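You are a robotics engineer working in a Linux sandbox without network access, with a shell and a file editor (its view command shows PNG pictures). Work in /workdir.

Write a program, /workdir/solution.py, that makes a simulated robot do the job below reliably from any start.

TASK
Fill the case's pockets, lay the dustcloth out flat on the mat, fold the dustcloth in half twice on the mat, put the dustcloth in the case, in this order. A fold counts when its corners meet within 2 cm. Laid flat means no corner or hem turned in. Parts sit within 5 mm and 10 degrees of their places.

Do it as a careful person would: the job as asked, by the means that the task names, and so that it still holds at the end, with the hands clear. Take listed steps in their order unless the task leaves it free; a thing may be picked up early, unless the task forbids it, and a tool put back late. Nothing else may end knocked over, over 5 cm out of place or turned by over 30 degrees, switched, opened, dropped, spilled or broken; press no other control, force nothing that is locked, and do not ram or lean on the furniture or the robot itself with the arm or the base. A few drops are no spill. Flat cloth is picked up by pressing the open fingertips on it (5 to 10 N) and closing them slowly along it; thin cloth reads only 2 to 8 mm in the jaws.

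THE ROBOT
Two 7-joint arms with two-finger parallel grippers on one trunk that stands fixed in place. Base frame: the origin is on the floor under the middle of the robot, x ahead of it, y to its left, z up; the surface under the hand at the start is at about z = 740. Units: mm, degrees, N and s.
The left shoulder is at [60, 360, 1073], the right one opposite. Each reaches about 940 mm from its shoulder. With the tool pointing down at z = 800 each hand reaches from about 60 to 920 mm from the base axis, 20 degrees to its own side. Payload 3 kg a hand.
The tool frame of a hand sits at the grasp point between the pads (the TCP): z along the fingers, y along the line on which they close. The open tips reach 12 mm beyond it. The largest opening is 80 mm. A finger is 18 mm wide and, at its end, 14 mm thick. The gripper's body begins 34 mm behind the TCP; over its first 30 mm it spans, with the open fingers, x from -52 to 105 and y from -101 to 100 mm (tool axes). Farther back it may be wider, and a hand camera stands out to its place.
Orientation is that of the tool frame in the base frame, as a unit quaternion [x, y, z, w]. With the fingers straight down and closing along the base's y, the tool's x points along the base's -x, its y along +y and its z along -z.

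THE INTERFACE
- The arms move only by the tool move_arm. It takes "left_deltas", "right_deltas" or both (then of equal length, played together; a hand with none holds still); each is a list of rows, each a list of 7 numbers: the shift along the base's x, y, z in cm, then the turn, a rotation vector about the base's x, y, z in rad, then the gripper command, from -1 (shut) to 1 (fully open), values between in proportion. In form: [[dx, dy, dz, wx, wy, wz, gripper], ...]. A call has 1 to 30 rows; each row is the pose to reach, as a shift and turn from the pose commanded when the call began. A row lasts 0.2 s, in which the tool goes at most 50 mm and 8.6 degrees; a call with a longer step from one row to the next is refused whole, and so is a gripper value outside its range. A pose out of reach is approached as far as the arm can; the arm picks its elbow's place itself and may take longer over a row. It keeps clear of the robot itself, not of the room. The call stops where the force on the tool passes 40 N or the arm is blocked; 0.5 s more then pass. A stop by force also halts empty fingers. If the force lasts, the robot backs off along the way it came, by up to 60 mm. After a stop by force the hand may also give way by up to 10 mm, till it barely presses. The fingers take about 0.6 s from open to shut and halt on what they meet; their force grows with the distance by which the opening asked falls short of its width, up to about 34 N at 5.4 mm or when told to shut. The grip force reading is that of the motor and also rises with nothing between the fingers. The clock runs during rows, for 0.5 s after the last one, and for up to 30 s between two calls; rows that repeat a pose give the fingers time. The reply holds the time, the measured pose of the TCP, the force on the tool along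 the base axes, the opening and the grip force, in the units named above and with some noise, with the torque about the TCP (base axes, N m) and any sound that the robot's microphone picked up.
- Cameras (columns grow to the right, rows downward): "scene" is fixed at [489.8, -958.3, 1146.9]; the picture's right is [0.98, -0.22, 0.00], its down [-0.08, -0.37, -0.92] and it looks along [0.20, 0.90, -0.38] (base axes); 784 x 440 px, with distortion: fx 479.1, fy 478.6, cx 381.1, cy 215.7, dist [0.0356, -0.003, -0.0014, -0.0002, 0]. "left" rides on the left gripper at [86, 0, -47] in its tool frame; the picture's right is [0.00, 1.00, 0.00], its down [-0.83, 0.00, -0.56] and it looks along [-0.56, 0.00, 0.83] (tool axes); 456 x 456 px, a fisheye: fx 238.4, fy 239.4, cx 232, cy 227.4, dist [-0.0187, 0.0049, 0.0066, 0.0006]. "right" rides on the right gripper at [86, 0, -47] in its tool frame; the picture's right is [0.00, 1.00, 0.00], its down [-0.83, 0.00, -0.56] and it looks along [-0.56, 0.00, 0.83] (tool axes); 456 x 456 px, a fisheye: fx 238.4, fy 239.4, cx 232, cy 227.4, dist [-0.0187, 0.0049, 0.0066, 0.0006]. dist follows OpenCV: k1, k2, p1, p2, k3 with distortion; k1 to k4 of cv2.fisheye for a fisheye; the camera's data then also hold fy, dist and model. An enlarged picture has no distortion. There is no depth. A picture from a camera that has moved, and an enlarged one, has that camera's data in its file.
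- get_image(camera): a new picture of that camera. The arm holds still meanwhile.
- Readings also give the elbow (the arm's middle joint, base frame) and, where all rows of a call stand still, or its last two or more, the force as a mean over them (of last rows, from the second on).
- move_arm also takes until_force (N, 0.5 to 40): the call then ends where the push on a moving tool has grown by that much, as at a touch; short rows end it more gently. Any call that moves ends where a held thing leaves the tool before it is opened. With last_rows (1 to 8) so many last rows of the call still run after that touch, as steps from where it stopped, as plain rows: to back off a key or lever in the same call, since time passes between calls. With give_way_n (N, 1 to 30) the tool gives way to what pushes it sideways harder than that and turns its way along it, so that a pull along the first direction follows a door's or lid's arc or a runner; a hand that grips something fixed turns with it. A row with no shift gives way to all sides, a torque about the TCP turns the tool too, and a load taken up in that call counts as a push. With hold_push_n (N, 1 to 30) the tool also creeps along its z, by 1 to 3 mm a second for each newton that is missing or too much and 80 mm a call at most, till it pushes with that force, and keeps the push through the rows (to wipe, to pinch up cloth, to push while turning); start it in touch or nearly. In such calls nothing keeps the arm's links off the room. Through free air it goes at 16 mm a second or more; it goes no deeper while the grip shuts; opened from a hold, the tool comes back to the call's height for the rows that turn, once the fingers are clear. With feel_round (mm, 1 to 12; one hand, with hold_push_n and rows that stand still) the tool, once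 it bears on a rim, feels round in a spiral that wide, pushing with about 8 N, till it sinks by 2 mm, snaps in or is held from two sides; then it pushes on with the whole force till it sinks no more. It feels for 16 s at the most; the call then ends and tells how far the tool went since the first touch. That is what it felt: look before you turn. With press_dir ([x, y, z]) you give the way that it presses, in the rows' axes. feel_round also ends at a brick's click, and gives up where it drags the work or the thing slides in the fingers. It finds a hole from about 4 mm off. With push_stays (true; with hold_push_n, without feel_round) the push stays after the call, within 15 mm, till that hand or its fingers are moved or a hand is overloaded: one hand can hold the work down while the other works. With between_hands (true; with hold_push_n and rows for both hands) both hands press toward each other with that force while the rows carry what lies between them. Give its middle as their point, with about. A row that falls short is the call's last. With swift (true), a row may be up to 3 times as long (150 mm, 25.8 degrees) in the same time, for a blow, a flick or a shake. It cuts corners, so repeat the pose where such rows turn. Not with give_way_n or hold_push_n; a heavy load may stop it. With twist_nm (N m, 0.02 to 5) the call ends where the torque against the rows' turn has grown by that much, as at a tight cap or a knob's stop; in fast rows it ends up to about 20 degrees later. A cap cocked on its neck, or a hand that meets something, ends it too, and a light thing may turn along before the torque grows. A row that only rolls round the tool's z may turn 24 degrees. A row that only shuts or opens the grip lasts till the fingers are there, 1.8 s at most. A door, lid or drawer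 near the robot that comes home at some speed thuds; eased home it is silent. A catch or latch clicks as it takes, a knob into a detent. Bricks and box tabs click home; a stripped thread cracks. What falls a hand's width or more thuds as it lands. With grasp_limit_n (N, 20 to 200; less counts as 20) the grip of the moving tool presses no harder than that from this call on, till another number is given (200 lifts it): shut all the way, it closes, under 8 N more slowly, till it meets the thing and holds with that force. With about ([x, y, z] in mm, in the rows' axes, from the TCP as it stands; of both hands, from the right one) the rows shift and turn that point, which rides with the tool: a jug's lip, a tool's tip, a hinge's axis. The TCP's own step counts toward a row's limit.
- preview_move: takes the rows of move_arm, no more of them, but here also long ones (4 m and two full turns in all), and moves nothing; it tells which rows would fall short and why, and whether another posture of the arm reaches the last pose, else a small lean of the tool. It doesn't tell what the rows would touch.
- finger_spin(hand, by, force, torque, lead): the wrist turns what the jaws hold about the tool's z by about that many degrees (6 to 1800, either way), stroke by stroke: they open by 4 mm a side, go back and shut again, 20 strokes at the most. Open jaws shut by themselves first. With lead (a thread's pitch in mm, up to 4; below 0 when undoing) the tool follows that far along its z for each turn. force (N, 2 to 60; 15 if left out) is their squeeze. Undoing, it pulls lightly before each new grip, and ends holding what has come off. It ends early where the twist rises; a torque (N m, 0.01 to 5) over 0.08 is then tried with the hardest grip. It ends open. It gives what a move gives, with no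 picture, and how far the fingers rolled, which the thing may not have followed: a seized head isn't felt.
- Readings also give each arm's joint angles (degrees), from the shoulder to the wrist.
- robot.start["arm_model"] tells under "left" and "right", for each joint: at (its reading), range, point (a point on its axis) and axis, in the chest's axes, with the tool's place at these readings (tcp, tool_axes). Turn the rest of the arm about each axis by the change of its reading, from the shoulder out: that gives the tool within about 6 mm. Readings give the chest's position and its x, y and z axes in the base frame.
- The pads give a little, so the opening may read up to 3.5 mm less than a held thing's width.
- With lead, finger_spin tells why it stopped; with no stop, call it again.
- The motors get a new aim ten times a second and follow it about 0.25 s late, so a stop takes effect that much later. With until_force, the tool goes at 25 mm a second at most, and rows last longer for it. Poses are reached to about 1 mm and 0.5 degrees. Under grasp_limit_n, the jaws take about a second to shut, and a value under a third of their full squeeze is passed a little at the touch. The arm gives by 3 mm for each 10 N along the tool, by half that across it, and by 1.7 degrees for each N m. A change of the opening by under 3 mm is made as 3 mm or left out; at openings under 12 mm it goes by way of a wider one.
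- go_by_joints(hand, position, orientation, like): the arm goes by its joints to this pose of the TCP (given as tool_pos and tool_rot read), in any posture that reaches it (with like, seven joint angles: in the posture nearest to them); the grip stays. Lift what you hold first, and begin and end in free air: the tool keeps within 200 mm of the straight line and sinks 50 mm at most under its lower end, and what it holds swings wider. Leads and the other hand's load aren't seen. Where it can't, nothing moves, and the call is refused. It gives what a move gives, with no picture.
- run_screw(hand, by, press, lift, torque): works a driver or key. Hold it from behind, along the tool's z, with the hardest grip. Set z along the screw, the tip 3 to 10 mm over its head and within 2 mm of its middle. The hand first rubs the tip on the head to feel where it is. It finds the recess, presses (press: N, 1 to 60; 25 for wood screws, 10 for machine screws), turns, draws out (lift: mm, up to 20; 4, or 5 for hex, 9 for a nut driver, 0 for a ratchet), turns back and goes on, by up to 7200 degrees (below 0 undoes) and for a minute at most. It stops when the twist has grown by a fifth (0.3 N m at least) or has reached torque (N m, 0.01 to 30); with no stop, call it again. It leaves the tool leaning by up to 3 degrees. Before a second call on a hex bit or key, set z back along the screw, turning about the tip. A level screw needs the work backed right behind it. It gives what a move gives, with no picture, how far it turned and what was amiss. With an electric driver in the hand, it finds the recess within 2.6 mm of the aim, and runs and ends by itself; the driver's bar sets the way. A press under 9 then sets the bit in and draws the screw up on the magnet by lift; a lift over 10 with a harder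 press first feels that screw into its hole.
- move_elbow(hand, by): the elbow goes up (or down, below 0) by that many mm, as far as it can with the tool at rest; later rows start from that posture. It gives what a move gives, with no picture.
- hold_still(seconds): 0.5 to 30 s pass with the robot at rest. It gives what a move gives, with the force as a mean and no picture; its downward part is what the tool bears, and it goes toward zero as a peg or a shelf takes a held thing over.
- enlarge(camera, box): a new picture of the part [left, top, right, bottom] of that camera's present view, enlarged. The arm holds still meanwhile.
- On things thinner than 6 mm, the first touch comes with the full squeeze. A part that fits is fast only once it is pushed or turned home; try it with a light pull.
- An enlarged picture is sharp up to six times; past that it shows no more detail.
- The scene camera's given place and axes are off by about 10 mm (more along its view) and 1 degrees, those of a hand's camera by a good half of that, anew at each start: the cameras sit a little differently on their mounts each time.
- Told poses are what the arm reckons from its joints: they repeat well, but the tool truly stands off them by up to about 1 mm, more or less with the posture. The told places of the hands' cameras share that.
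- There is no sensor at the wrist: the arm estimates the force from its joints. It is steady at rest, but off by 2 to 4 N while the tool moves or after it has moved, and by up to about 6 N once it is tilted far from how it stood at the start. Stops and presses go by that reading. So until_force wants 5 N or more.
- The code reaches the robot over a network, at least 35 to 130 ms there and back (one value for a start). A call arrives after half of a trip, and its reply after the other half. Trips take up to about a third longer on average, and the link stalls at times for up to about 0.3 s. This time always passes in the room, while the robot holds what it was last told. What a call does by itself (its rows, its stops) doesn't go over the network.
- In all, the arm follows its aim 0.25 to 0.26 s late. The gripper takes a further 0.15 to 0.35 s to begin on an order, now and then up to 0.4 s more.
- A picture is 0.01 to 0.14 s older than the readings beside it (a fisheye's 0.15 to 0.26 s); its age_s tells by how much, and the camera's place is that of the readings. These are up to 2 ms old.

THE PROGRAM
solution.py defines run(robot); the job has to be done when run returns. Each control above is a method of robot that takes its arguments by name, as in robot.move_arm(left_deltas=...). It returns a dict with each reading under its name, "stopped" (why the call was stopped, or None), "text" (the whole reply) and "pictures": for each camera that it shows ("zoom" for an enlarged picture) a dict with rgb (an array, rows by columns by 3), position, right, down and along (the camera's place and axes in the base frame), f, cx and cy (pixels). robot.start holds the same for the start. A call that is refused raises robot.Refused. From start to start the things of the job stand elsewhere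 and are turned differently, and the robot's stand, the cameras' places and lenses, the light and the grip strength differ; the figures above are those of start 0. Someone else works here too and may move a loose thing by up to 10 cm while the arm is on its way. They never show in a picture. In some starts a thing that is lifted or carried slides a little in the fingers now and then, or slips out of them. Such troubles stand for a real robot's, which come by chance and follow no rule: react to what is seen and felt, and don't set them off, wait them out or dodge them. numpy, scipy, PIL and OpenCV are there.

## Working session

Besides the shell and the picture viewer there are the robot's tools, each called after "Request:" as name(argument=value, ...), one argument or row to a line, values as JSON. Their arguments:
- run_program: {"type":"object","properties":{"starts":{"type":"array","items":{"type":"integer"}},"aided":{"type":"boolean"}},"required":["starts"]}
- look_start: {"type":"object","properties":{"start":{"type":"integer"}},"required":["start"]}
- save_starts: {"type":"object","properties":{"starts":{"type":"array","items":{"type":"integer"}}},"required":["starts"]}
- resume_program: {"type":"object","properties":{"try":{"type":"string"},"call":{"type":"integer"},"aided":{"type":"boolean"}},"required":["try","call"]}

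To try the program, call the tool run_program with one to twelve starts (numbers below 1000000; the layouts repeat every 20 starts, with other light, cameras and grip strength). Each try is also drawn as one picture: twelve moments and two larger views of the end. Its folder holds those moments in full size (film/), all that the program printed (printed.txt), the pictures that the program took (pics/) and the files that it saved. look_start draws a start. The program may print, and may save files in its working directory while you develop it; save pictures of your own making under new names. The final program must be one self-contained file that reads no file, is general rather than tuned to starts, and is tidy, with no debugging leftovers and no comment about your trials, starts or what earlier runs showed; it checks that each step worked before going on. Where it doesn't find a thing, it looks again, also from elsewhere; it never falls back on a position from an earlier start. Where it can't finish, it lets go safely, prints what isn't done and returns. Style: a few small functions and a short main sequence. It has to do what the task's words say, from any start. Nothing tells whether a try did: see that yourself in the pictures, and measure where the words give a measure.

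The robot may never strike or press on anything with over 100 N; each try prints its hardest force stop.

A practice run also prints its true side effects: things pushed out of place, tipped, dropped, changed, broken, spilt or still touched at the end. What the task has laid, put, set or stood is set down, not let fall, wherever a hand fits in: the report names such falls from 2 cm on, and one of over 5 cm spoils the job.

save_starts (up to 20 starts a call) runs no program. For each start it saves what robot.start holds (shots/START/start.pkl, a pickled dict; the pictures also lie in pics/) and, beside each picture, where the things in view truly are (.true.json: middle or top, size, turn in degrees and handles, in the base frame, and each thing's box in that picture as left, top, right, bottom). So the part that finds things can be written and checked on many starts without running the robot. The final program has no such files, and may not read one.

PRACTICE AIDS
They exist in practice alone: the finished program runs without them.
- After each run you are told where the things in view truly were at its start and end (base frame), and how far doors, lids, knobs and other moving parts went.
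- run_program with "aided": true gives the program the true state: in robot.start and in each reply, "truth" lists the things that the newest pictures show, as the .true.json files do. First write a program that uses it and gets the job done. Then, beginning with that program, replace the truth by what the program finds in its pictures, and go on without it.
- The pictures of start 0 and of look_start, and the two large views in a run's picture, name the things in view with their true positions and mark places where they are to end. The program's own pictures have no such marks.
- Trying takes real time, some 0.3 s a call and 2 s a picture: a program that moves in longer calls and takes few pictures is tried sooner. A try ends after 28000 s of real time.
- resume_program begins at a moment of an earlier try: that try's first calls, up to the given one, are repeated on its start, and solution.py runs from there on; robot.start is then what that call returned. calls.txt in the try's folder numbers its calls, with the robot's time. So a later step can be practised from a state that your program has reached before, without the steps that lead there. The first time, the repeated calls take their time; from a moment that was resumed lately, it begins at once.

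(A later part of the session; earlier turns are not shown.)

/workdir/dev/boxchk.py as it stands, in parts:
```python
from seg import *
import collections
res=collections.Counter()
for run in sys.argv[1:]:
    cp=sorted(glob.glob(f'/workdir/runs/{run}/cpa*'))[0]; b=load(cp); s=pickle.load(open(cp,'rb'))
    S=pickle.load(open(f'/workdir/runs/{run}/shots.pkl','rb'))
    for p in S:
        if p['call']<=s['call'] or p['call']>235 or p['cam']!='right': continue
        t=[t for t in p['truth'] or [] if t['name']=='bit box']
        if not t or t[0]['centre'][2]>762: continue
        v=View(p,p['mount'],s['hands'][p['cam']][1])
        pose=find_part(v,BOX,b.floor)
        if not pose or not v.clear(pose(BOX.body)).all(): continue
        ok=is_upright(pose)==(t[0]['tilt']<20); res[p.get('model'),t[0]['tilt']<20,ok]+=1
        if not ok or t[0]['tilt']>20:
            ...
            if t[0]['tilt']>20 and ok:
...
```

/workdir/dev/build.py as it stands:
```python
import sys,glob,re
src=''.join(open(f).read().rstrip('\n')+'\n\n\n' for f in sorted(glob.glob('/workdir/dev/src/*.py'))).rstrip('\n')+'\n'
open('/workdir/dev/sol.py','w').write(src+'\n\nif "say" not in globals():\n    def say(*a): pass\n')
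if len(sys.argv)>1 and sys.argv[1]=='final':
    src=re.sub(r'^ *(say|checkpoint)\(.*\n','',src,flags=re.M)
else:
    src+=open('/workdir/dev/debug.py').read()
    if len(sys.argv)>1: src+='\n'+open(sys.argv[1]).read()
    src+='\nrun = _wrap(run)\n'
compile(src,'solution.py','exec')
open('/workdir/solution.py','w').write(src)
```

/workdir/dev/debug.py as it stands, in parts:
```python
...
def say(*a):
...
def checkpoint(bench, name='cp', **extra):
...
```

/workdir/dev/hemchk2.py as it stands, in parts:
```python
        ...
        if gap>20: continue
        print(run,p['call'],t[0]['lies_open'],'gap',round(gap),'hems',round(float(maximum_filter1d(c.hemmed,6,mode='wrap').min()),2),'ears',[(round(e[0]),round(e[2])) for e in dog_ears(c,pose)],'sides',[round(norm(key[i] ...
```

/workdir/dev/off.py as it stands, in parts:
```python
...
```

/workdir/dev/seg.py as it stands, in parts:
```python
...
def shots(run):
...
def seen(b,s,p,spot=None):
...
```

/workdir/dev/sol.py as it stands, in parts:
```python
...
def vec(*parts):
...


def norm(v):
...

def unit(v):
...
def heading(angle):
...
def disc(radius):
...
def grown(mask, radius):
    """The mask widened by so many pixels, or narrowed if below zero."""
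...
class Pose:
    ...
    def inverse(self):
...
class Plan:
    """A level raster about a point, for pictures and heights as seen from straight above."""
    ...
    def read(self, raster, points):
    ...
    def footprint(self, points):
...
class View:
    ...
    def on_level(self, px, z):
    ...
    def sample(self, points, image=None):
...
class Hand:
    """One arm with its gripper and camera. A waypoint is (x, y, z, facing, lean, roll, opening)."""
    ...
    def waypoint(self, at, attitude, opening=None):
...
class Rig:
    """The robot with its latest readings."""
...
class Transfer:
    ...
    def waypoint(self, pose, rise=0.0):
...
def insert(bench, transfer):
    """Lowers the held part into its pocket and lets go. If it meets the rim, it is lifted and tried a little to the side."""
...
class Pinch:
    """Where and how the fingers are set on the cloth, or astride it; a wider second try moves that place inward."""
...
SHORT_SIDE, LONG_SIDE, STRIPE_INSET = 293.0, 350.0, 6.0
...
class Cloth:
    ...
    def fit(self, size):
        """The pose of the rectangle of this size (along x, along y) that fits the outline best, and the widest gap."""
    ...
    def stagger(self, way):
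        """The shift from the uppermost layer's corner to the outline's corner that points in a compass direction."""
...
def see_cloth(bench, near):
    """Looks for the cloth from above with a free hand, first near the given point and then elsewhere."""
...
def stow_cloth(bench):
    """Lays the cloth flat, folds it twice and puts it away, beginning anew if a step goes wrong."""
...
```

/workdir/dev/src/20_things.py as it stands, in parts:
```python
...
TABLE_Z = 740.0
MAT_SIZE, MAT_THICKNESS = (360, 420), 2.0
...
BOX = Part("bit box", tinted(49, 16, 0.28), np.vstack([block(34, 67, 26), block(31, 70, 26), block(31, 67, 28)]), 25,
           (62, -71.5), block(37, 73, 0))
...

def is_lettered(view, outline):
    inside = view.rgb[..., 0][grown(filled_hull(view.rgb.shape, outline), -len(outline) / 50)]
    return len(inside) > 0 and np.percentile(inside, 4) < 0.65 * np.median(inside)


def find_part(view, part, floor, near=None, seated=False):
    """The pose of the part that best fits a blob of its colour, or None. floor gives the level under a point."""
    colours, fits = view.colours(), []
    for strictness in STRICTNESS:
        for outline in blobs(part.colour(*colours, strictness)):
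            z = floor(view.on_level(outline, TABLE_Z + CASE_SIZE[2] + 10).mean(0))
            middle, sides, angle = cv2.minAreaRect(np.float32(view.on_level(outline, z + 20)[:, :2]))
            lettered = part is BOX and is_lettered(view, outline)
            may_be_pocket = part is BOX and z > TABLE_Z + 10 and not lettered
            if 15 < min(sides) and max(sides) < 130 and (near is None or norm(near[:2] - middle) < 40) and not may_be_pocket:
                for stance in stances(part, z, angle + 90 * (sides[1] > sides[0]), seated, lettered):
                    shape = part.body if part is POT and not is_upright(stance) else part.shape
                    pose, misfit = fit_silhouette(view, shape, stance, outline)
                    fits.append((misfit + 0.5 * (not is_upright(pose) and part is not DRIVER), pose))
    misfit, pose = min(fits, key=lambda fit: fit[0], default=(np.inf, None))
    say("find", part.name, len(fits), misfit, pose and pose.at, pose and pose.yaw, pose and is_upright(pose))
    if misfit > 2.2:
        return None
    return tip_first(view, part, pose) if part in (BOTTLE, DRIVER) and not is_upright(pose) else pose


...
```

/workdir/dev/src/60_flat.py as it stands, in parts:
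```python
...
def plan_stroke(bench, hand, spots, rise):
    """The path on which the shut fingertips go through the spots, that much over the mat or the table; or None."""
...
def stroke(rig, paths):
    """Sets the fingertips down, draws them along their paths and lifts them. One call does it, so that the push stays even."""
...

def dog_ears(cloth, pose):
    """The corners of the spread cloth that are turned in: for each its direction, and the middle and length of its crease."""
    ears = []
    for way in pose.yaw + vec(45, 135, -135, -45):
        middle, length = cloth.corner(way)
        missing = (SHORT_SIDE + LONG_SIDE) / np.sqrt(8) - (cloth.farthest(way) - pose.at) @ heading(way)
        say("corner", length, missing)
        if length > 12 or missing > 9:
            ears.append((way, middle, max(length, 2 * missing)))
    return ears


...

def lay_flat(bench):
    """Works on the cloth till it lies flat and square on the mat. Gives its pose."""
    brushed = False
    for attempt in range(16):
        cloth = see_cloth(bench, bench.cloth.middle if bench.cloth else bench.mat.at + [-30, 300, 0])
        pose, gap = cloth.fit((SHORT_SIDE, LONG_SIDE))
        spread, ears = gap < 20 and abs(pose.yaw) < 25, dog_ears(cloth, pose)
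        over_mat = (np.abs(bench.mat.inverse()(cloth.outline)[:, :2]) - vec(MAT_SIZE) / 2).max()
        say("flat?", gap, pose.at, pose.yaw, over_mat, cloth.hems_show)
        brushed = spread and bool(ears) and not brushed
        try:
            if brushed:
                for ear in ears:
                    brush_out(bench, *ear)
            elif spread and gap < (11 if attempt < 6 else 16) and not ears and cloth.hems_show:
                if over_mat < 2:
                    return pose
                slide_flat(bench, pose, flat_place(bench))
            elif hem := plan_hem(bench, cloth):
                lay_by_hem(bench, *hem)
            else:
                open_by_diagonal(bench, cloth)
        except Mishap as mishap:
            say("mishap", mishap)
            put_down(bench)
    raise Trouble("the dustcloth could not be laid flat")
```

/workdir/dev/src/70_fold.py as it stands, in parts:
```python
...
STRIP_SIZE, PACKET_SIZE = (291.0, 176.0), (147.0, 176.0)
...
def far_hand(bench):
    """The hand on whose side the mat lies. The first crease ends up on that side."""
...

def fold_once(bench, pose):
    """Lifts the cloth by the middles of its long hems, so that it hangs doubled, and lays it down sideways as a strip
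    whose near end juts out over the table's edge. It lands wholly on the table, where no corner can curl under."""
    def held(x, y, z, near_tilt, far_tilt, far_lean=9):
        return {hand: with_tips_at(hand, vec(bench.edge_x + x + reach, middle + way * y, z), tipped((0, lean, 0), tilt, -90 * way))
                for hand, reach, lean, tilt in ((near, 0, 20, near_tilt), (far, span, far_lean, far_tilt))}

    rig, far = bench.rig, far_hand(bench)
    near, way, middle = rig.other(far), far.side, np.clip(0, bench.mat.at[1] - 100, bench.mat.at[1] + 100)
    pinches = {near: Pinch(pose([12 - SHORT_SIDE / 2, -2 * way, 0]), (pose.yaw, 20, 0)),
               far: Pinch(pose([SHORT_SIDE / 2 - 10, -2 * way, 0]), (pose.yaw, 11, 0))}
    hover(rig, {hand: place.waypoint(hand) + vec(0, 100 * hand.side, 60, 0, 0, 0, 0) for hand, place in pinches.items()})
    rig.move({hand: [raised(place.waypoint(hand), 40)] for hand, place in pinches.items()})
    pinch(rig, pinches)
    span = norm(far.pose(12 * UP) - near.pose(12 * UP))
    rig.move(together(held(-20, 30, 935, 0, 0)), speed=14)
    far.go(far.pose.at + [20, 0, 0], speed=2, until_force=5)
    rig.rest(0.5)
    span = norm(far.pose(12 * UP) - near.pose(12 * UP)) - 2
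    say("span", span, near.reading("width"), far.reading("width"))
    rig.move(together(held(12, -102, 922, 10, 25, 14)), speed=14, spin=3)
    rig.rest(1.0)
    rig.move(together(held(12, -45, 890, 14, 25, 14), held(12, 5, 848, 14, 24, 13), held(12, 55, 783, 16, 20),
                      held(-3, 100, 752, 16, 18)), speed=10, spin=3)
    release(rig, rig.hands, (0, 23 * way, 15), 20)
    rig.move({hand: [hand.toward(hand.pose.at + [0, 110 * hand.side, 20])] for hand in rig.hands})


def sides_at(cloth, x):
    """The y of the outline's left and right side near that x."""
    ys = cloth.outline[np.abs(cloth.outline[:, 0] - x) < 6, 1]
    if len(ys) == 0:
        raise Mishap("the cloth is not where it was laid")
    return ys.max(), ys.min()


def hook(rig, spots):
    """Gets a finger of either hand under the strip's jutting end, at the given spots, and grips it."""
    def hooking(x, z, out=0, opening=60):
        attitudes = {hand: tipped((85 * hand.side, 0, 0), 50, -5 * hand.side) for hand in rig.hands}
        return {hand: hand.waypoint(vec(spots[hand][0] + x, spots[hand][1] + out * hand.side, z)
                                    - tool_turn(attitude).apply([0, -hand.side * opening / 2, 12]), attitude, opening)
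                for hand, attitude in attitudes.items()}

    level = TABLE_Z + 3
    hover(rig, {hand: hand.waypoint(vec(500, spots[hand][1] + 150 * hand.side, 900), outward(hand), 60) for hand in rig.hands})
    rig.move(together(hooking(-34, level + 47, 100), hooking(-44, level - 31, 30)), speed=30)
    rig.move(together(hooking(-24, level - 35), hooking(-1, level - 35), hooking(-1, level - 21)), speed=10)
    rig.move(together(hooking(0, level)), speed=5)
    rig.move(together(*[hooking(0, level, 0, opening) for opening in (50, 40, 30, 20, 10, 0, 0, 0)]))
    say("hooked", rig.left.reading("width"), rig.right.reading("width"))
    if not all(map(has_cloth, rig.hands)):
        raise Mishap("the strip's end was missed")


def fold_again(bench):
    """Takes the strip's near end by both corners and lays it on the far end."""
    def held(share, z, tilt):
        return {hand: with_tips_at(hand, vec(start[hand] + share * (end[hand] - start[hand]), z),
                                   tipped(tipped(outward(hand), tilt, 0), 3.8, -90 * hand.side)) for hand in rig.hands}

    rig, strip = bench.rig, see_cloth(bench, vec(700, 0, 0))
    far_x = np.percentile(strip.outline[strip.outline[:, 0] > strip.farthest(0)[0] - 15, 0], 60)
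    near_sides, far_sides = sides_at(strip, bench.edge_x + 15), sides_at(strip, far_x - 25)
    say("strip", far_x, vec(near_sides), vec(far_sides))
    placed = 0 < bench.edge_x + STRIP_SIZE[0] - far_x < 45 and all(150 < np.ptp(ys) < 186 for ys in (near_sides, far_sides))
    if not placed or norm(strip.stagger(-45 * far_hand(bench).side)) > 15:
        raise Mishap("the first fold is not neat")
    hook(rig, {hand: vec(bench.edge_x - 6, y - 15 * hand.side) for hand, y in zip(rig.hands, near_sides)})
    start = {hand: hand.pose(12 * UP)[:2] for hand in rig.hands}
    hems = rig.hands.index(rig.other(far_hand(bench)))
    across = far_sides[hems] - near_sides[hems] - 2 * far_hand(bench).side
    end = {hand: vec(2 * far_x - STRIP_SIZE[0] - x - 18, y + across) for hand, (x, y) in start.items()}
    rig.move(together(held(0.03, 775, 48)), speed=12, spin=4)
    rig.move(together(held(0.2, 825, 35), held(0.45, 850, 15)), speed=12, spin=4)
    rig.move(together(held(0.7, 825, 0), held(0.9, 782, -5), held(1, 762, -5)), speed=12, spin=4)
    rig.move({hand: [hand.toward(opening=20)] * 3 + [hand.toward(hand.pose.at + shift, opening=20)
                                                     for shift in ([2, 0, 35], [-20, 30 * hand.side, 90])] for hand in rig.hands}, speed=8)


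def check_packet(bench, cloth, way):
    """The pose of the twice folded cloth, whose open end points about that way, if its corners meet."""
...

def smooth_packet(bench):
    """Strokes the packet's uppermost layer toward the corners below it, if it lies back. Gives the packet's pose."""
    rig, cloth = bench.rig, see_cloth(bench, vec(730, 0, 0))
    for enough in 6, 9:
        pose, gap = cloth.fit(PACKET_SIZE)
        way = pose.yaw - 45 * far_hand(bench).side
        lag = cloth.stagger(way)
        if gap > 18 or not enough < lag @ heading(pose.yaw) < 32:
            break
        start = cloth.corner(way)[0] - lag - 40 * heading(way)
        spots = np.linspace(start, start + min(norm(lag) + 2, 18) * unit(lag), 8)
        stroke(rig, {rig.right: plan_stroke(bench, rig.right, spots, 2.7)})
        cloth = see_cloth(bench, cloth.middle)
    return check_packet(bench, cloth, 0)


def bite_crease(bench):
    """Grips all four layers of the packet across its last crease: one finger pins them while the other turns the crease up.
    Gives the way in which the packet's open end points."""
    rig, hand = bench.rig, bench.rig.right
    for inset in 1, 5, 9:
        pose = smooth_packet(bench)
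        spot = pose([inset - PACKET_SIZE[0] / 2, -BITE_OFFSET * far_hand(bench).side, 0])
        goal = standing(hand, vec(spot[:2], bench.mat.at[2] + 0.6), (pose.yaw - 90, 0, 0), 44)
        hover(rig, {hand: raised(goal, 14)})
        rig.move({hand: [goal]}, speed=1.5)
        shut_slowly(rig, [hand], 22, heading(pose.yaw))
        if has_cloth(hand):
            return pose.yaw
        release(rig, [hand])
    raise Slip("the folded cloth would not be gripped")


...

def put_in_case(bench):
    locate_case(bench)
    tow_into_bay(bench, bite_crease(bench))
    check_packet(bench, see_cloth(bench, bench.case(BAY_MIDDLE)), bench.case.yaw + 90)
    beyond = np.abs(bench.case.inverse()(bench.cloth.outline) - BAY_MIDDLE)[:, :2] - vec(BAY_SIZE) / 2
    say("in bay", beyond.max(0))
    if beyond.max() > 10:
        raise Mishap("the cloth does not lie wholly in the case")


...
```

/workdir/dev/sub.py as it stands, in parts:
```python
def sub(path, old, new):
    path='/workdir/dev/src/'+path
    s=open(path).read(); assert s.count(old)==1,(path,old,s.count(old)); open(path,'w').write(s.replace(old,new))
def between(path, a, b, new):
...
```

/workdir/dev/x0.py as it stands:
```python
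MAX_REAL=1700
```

```bash
cd /workdir && cat > /tmp/e.py <<'EOF'
import sys; sys.path.insert(0,'/workdir/dev')
from sub import *
between('20_things.py','def is_lettered(','def find_part','''def is_lettered(view, outline, z):
    """Whether thin dark strokes show within an outline on that level; under glare they may be faint."""
    rim = view.on_level(outline, z)
    plan = Plan(rim.mean(0), 50, 50, 0.5)
    rgb, inside = cv2.GaussianBlur(np.float32(view.sample(plan.points)), (0, 0), 1.5), grown(plan.footprint(rim), -10)
    if not inside.any():
        return False
    strokes = cv2.morphologyEx(rgb[..., 1], cv2.MORPH_BLACKHAT, disc(6))[inside] / np.median(rgb[inside, 1] + 1)
    return np.percentile(strokes, 98) > 0.05 - 0.035 * np.mean(rgb[inside].min(-1) > 200)


''')
sub('20_things.py','''            lettered = part is BOX and is_lettered(view, outline)
            may_be_pocket = part is BOX and z > TABLE_Z + 10 and not lettered
            if 15 < min(sides) and max(sides) < 130 and (near is None or norm(near[:2] - middle) < 40) and not may_be_pocket:
''','''            if min(sides) < 15 or max(sides) > 130 or (near is not None and norm(near[:2] - middle) > 40):
                continue
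            lettered = part is BOX and is_lettered(view, outline, z + 28)
            may_be_pocket = part is BOX and z > TABLE_Z + 10 and not lettered
            if not may_be_pocket:
''')
# flat tolerance
sub('60_flat.py','def dog_ears(cloth, pose):','def dog_ears(cloth, pose, slack):')
sub('60_flat.py','if length > 12 or missing > 9:','if length > 12 * slack or missing > 9 * slack:')
between('60_flat.py','def lay_flat(','        try:','''def lay_flat(bench):
    """Works on the cloth till it lies flat and square on the mat, allowing more and more for a wave or curl that stays
    in it. Gives its pose."""
    brushed, spreads = False, 0
    for _ in range(16):
        cloth = see_cloth(bench, bench.cloth.middle if bench.cloth else bench.mat.at + [-30, 300, 0])
        pose, gap = cloth.fit((SHORT_SIDE, LONG_SIDE))
        spread, slack = gap < 18 and abs(pose.yaw) < 25, np.interp(spreads, [1, 5], [1, 1.9])
        ears = dog_ears(cloth, pose, slack)
        over_mat = (np.abs(bench.mat.inverse()(cloth.outline)[:, :2]) - vec(MAT_SIZE) / 2).max()
        say("flat?", gap, pose.at, pose.yaw, over_mat, cloth.hems_show)
        brushed, spreads = spread and bool(ears) and not brushed, spreads + spread
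''')
sub('60_flat.py','gap < (11 if attempt < 6 else 16) and','gap < 11 * slack and')
# hem middles
sub('70_fold.py','''    pinches = {near: Pinch(pose([12 - SHORT_SIDE / 2, -2 * way, 0]), (pose.yaw, 20, 0)),
               far: Pinch(pose([SHORT_SIDE / 2 - 10, -2 * way, 0]), (pose.yaw, 11, 0))}
''','''    pinches = {hand: Pinch(vec(pose([x, 0, 0])[0], np.mean(sides_at(bench.cloth, pose.at[0] + 0.88 * x)) - 2 * way, 0), (pose.yaw, lean, 0))
               for hand, x, lean in ((near, 12 - SHORT_SIDE / 2, 20), (far, SHORT_SIDE / 2 - 10, 11))}
''')
s=open('/workdir/dev/src/70_fold.py').read()
i=s.index('def sides_at'); j=s.index('def hook'); blk=s[i:j]; s=s[:i]+s[j:]
s=s.replace('def fold_once',blk+'def fold_once'); open('/workdir/dev/src/70_fold.py','w').write(s)
# smoothing
sub('70_fold.py','''"""Takes the strip's near end by both corners and lays it on the far end."""''','''"""Takes the strip's near end by both corners and lays it on the far end. Gives the place of that end's open corner."""''')
sub('70_fold.py','''for hand in rig.hands}, speed=8)
''','''for hand in rig.hands}, speed=8)
    return strip.corner(-45 * far_hand(bench).side)[0]
''')
between('70_fold.py','def smooth_packet','def bite_crease','''def smooth_packet(bench, lowest_corner):
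    """Strokes the packet's uppermost layer toward the corners below it, if it lies back. The layer under it may go along,
    so the stroke is shorter where that one already juts out beyond the lowest corner. Gives the packet's pose."""
    rig, cloth = bench.rig, see_cloth(bench, vec(730, 0, 0))
    for _ in range(2):
        pose, gap = cloth.fit(PACKET_SIZE)
        way = pose.yaw - 45 * far_hand(bench).side
        corner, lag = cloth.corner(way)[0], cloth.stagger(way)
        back, jut = lag @ heading(pose.yaw), max((corner - lowest_corner) @ heading(pose.yaw), 0)
        say("lag", back, jut)
        if gap > 18 or not min(9 + 2 * jut, 18) < back < 32:
            break
        start = corner - lag - 40 * heading(way)
        spots = np.linspace(start, start + np.clip(back + 1 - 2 * jut, 10, 18) * unit(lag), 8)
        stroke(rig, {rig.right: plan_stroke(bench, rig.right, spots, 2.7)})
        cloth = see_cloth(bench, cloth.middle)
    return check_packet(bench, cloth, 0)


''')
sub('70_fold.py','def bite_crease(bench):','def bite_crease(bench, lowest_corner):')
sub('70_fold.py','pose = smooth_packet(bench)','pose = smooth_packet(bench, lowest_corner)')
sub('70_fold.py','def put_in_case(bench):','def put_in_case(bench, lowest_corner):')
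sub('70_fold.py','bite_crease(bench))','bite_crease(bench, lowest_corner))')
sub('70_fold.py','''            fold_again(bench)
            checkpoint(bench, "cppacket")
            put_in_case(bench)''','''            lowest_corner = fold_again(bench)
            checkpoint(bench, "cppacket")
            put_in_case(bench, lowest_corner)''')
EOF
python3 /tmp/e.py; python3 dev/build.py dev/x0.py; cat dev/debug.py | head -70; cd dev; sed -i 's/dog_ears(c,pose)/dog_ears(c,pose,1)/' hemchk2.py
(timeout 280 python3 boxchk.py $(cd ../runs; ls -d 147_*) > /tmp/o1 2>&1 &  timeout 280 python3 boxchk.py $(cd ../runs; ls -d 146_*) > /tmp/o2 2>&1; wait); cut -c1-200 /tmp/o1 /tmp/o2 | head -60
```

```text
# ======== DEV RECORDER
import pickle as _pk, time as _time
def _log(*a):
    with open('log.txt', 'a') as f: print(*a, file=f)
MAX_CALLS, MAX_REAL, VERBOSE = 1400, 3600, 70
class _Rec:
    def __init__(s, robot):
        s._r = robot; s.start = robot.start; s.Refused = robot.Refused; s.shots = []; s.last = robot.start; s.n = 0; s.count = 0; s.t0 = _time.time(); s.tag = ''; s.truth = robot.start.get('truth')
    def __getattr__(s, name):
        f = getattr(s._r, name)
        def g(**k):
            if s.count > MAX_CALLS or _time.time() - s.t0 > MAX_REAL: raise SystemExit('dev limit')
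            s.count += 1
            r = f(**k); s.n += 1
            if 'left_tool_pos' in r: s.last = r
            if r.get('truth'): s.truth = r['truth']
            if r.get('stopped') and 'as was asked' not in r['stopped']: _log('   [stop]', s.n, r['stopped'][:int(VERBOSE)], r.get('left_contact_force'), r.get('right_contact_force'), *([r.get(h + k) for h in ('left', 'right') for k in ('_tool_pos', '_elbow', '_joint angles')] if 'blocked' in r['stopped'] or 'limit' in r['stopped'] else []))
            odd = [l[:10]+'..'+l[-75:] for l in r.get('text', '').split('\n') if any(w in l for w in ('sound', 'short', 'leant', 'heard', 'thud'))]
            if odd and name != 'move_elbow': _log('   [text]', s.n, odd)
            if 'left_elbow' in r and _RIG and r['left_elbow'][1] > 400: _log('   [elbow]', s.n, r['left_elbow'], r['left_joint angles'])
            for c, p in r.get('pictures', {}).items():
                p = dict(p); p['cam'] = k.get('camera'); p['tag'] = f'c{s.n} {s.tag}'; p['truth'] = r.get('truth'); p['call'] = s.n
                p['read'] = {a: b for a, b in s.last.items() if a not in ('pictures', 'text', 'arm_model', 'truth')}
                p['mount'] = getattr(_RIG[0], k.get('camera'), None).mount.copy() if _RIG and k.get('camera') in ('left', 'right') else None
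                s.shots.append(p)
            return r
        return g
_RIG = []
_rig_init = Rig.__init__
def _init(self, robot):
    _rig_init(self, robot); _RIG[:] = [self]
Rig.__init__ = _init
def say(*a):
    r = _RIG[0].robot
    _log(f"[{r.n} t{r.last['time']}]", *[np.round(x, 1) if isinstance(x, (np.ndarray, float)) else x for x in a])
def truth(name):
    for t in _RIG[0].robot.truth or []:
        if t['name'] == name: return t
np.set_printoptions(suppress=True, linewidth=200)
def _wrap(fn):
    def run(robot):
        rec = _Rec(robot); t0 = _time.time()
        try: fn(rec)
        finally:
            _pk.dump(rec.shots, open('shots.pkl', 'wb')); _log('real', round(_time.time() - t0), 'cpu', round(_time.process_time()))
    return run
import glob as _glob
def checkpoint(bench, name='cp', **extra):
    rig = bench.rig; rig.rest(0.5); r = rig.robot
    state = dict(time=r.last['time'], pos=vec(r.last['left_tool_pos'], r.last['right_tool_pos']), call=r.n, lens={c: dict(p) for c, p in r.start['pictures'].items()},
                 hands={h.name: (h.mount, h.grey, h.opening) for h in rig.hands}, mat=(bench.mat.at, bench.mat.rot.as_quat()), case=(bench.case.at, bench.case.rot.as_quat()),
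                 parts={p.name: (q.at, q.rot.as_quat()) for p, q in bench.parts.items()}, extra=extra, table=(bench.edge_x, bench.wall_y))
    _pk.dump(state, open(f'{name}_{r.n}.pkl', 'wb')); say('CHECKPOINT', name, r.n)
def restore(robot, pattern='*/cp*'):
    best = None
    for f in _glob.glob(f'/workdir/runs/{pattern}.pkl'):
        s = _pk.load(open(f, 'rb'))
        d = abs(s['time'] - robot.start['time']) + norm(s['pos'] - vec(robot.start['left_tool_pos'], robot.start['right_tool_pos']))
        if best is None or d < best[0]: best = d, s, f
    d, s, f = best; _log('restored', f, d)
    robot.start = dict(robot.start, pictures=s['lens']); robot.n = s['call']
    bench = Bench(Rig(robot)); P = lambda a: Pose(a[0], Rotation.from_quat(a[1]))
    for h in bench.rig.hands: h.mount, h.grey, h.opening = s['hands'][h.name]
    bench.mat, bench.case = P(s['mat']), P(s['case'])
    bench.parts = {p: P(s['parts'][p.name]) for p in PARTS if p.name in s['parts']}
    bench.extra = s['extra']; bench.edge_x, bench.wall_y = s.get('table', (530, bench.mat.at[1] + 565))
    return bench
def tcloth():
147_start58 169 fisheye 90 False [ 1. -2.  0.]
    None
147_start58 172 None 90 False [-1.  1.  0.]
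    None
147_start58 183 fisheye 90 False [ 0. -0.  0.]
    ('right', array([763.,  -2., 762.,  16.,  35.,   0.,  80.]), array([ 683., -120.,  773.,  -15.,  -33.,   -0.,   80.]), np.float64(70.00000000000001))
147_start58 186 None 90 False [ 0. -1.  0.]
    ('right', array([763.,  -3., 762.,  15.,  35.,  -0.,  80.]), array([ 683., -120.,  773.,  -15.,  -33.,   -0.,   80.]), np.float64(70.00000000000001))
Counter({('fisheye', True, np.True_): 54, (None, True, np.True_): 17, ('fisheye', False, np.True_): 2, (None, False, np.True_): 2})
Counter({('fisheye', True, np.True_): 43, (None, True, np.True_): 13})
```

```bash
cd /workdir/dev && cat > offrun.py <<'EOF'
from seg import *
run=sys.argv[1]
seq=[]
for b,s,a,p in shots(run):
    t=[t for t in p['truth'] or [] if t['name']=='dustcloth']
    if t and p.get('model')!='fisheye': seq.append((p['call'],t[0]['lies_open'],p))
want=[int(c) for c in sys.argv[2].split(',')]
queue=[p for c,l,p in seq if c in want]
sol.say=lambda *a: print('   ',*[np.round(x,1) if isinstance(x,(np.ndarray,float)) else x for x in a]) if a[0] not in('corner',) else None
sol.checkpoint=lambda *a: None
def fake_see(bench,near):
    p=queue.pop(0); bench.cloth=seen(b,s,p)[2]; print('see',p['call']); return bench.cloth
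sol.see_cloth=fake_see
Rig.move=lambda self,paths,**k: [h.__setattr__('opening',pp[-1][6]) for h,pp in paths.items()] and True
Rig.play=lambda self,rows,**k: True
Rig.rest=lambda self,s: None
Hand.mend_posture=lambda self: None
sol.has_cloth=lambda h: True
sol.pinch=lambda rig,p: print('    pinch',[(h.name,x.waypoint(h).round()) for h,x in p.items()])
sol.locate_case=lambda b: None
sol.put_down=lambda b: (_ for _ in ()).throw(SystemExit('mishap'))
try: sol.stow_cloth(b); print('done')
except IndexError as e: print('queue empty',e)
EOF
python3 offrun.py 147_start40 $(grep "cloth \[" ../runs/147_start40/log.txt | tail -6 | sed 's/^\[\([0-9]*\) .*/\1/' | tr '\n' ',' | sed 's/,$//') 2>&1 | cut -c1-200; python3 offrun.py 147_start41 279,286,306,324,349 2>&1 | cut -c1-200;  python3 offrun.py 147_start48 263,272 2>&1 | cut -c1-200 | tail
```

```text
see 296
    flat? 7.7 [718.1 -27.3 743. ] 0.6 -4.2 True
    stroke [595. 126. 542.  94.   0.  10.] [ 598. -186.  542. -223.  -20.   10.]
see 303
    at edge? 6.2 [670.6 -57.2 743. ] 0.6 [669. -60.   0.]
    pinch [('left', array([540., -57., 754.,   1.,  20.,   0.,  44.])), ('right', array([814., -54., 753.,   1.,  11.,   0.,  44.]))]
    span 419.0 80.0 80.0
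see 325
    strip 806.0 [  62.2 -116.8] [  63.2 -115.8]
    stagger [6. 1. 0.]
    hooked 80.0 79.9
see 343
    stagger [11.   1.1  0. ]
    lag 11.0 0
    stroke [767.  32. 779.  33.   0.  22.]
see 349
    stagger [2. 1. 0.]
    lag 2.0 1.8
    stagger [2. 1. 0.]
    packet 5.2 [734.4 -25.5 743. ] 0.4 [ 6.2 10. ] 2.2
    shut 22 ('right', 80.0)
see 362
    stagger [-1.  3.  0.]
    packet 3.2 [ 677.  -433.5  743. ] 89.4 [5.7 5.9] 3.2
    in bay [ -4.1 -22.2]
done
see 279
    flat? 8.2 [716.4 -20.8 743. ] -1.5 0.5 True
    stroke [599. 138. 545.  96.   0.  10.] [ 590. -172.  545. -218.   -0.   10.]
see 286
    at edge? 5.2 [672.7 -55.9 743. ] 0.3 [671. -57.   0.]
    pinch [('left', array([543., -54., 754.,   0.,  20.,   0.,  44.])), ('right', array([816., -54., 753.,   0.,  11.,   0.,  44.]))]
    span 416.7 80.2 79.4
see 306
    strip 807.5 [  64.4 -113.6] [  66.4 -113.6]
    stagger [8. 1. 0.]
    hooked 80.2 79.8
see 324
    stagger [15.  -0.1  0. ]
    lag 15.0 4.4
    stagger [15.  -0.1  0. ]
    packet 6.5 [739.  -23.1 743. ] -0.2 [11.1  9. ] 15.0
    shut 22 ('right', 80.2)
see 349
    stagger [-4.8 35.8  0. ]
    packet 17.4 [ 675.6 -411.3  743. ] -87.2 [32.6  6.4] 36.1
    mishap the corners of the folded cloth do not meet
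mishap
    flat? 8.8 [713.5 -35.1 743. ] 1.6 0.3 True
    stroke [608. 104. 576. 134.   0.  10.]
see 272
    flat? 8.6 [713.5 -34.9 743. ] 1.5 1.1 True
    hem [863.7 143.7] [ 868.7 -201.6] 1.0 345.4 2 True
    hem [569.2 129.5] [ 573.8 -218.4] 1.0 347.9 2 True
    grasp ('left', array([600., 119.,  91.,   0.])) ('right', array([ 604., -206.,  -87.,    0.]))
    pinch [('left', array([600., 119., 752.,  91.,   0.,   0.,  44.])), ('right', array([ 604., -206.,  752.,  -87.,    0.,    0.,   44.]))]
    stretch 397.4 397.4 79.8 80.1
queue empty pop from empty list
```

```bash
cd /workdir && sed -i 's/        try: fn(rec)$/        try: fn(rec)\n        except SystemExit as e: print(e)/' dev/debug.py && echo 'MAX_REAL=2300' > dev/x0.py && python3 dev/build.py dev/x0.py && tail -5 solution.py && grep -n "SystemExit" solution.py
```

```text
    if t: return [round(float(norm(t[0][i] - t[0][j]))) for i, j in combinations(range(4), 2)]

MAX_REAL=2300

run = _wrap(run)
1871:            if s.count > MAX_CALLS or _time.time() - s.t0 > MAX_REAL: raise SystemExit('dev limit')
1903:        except SystemExit as e: print(e)
```

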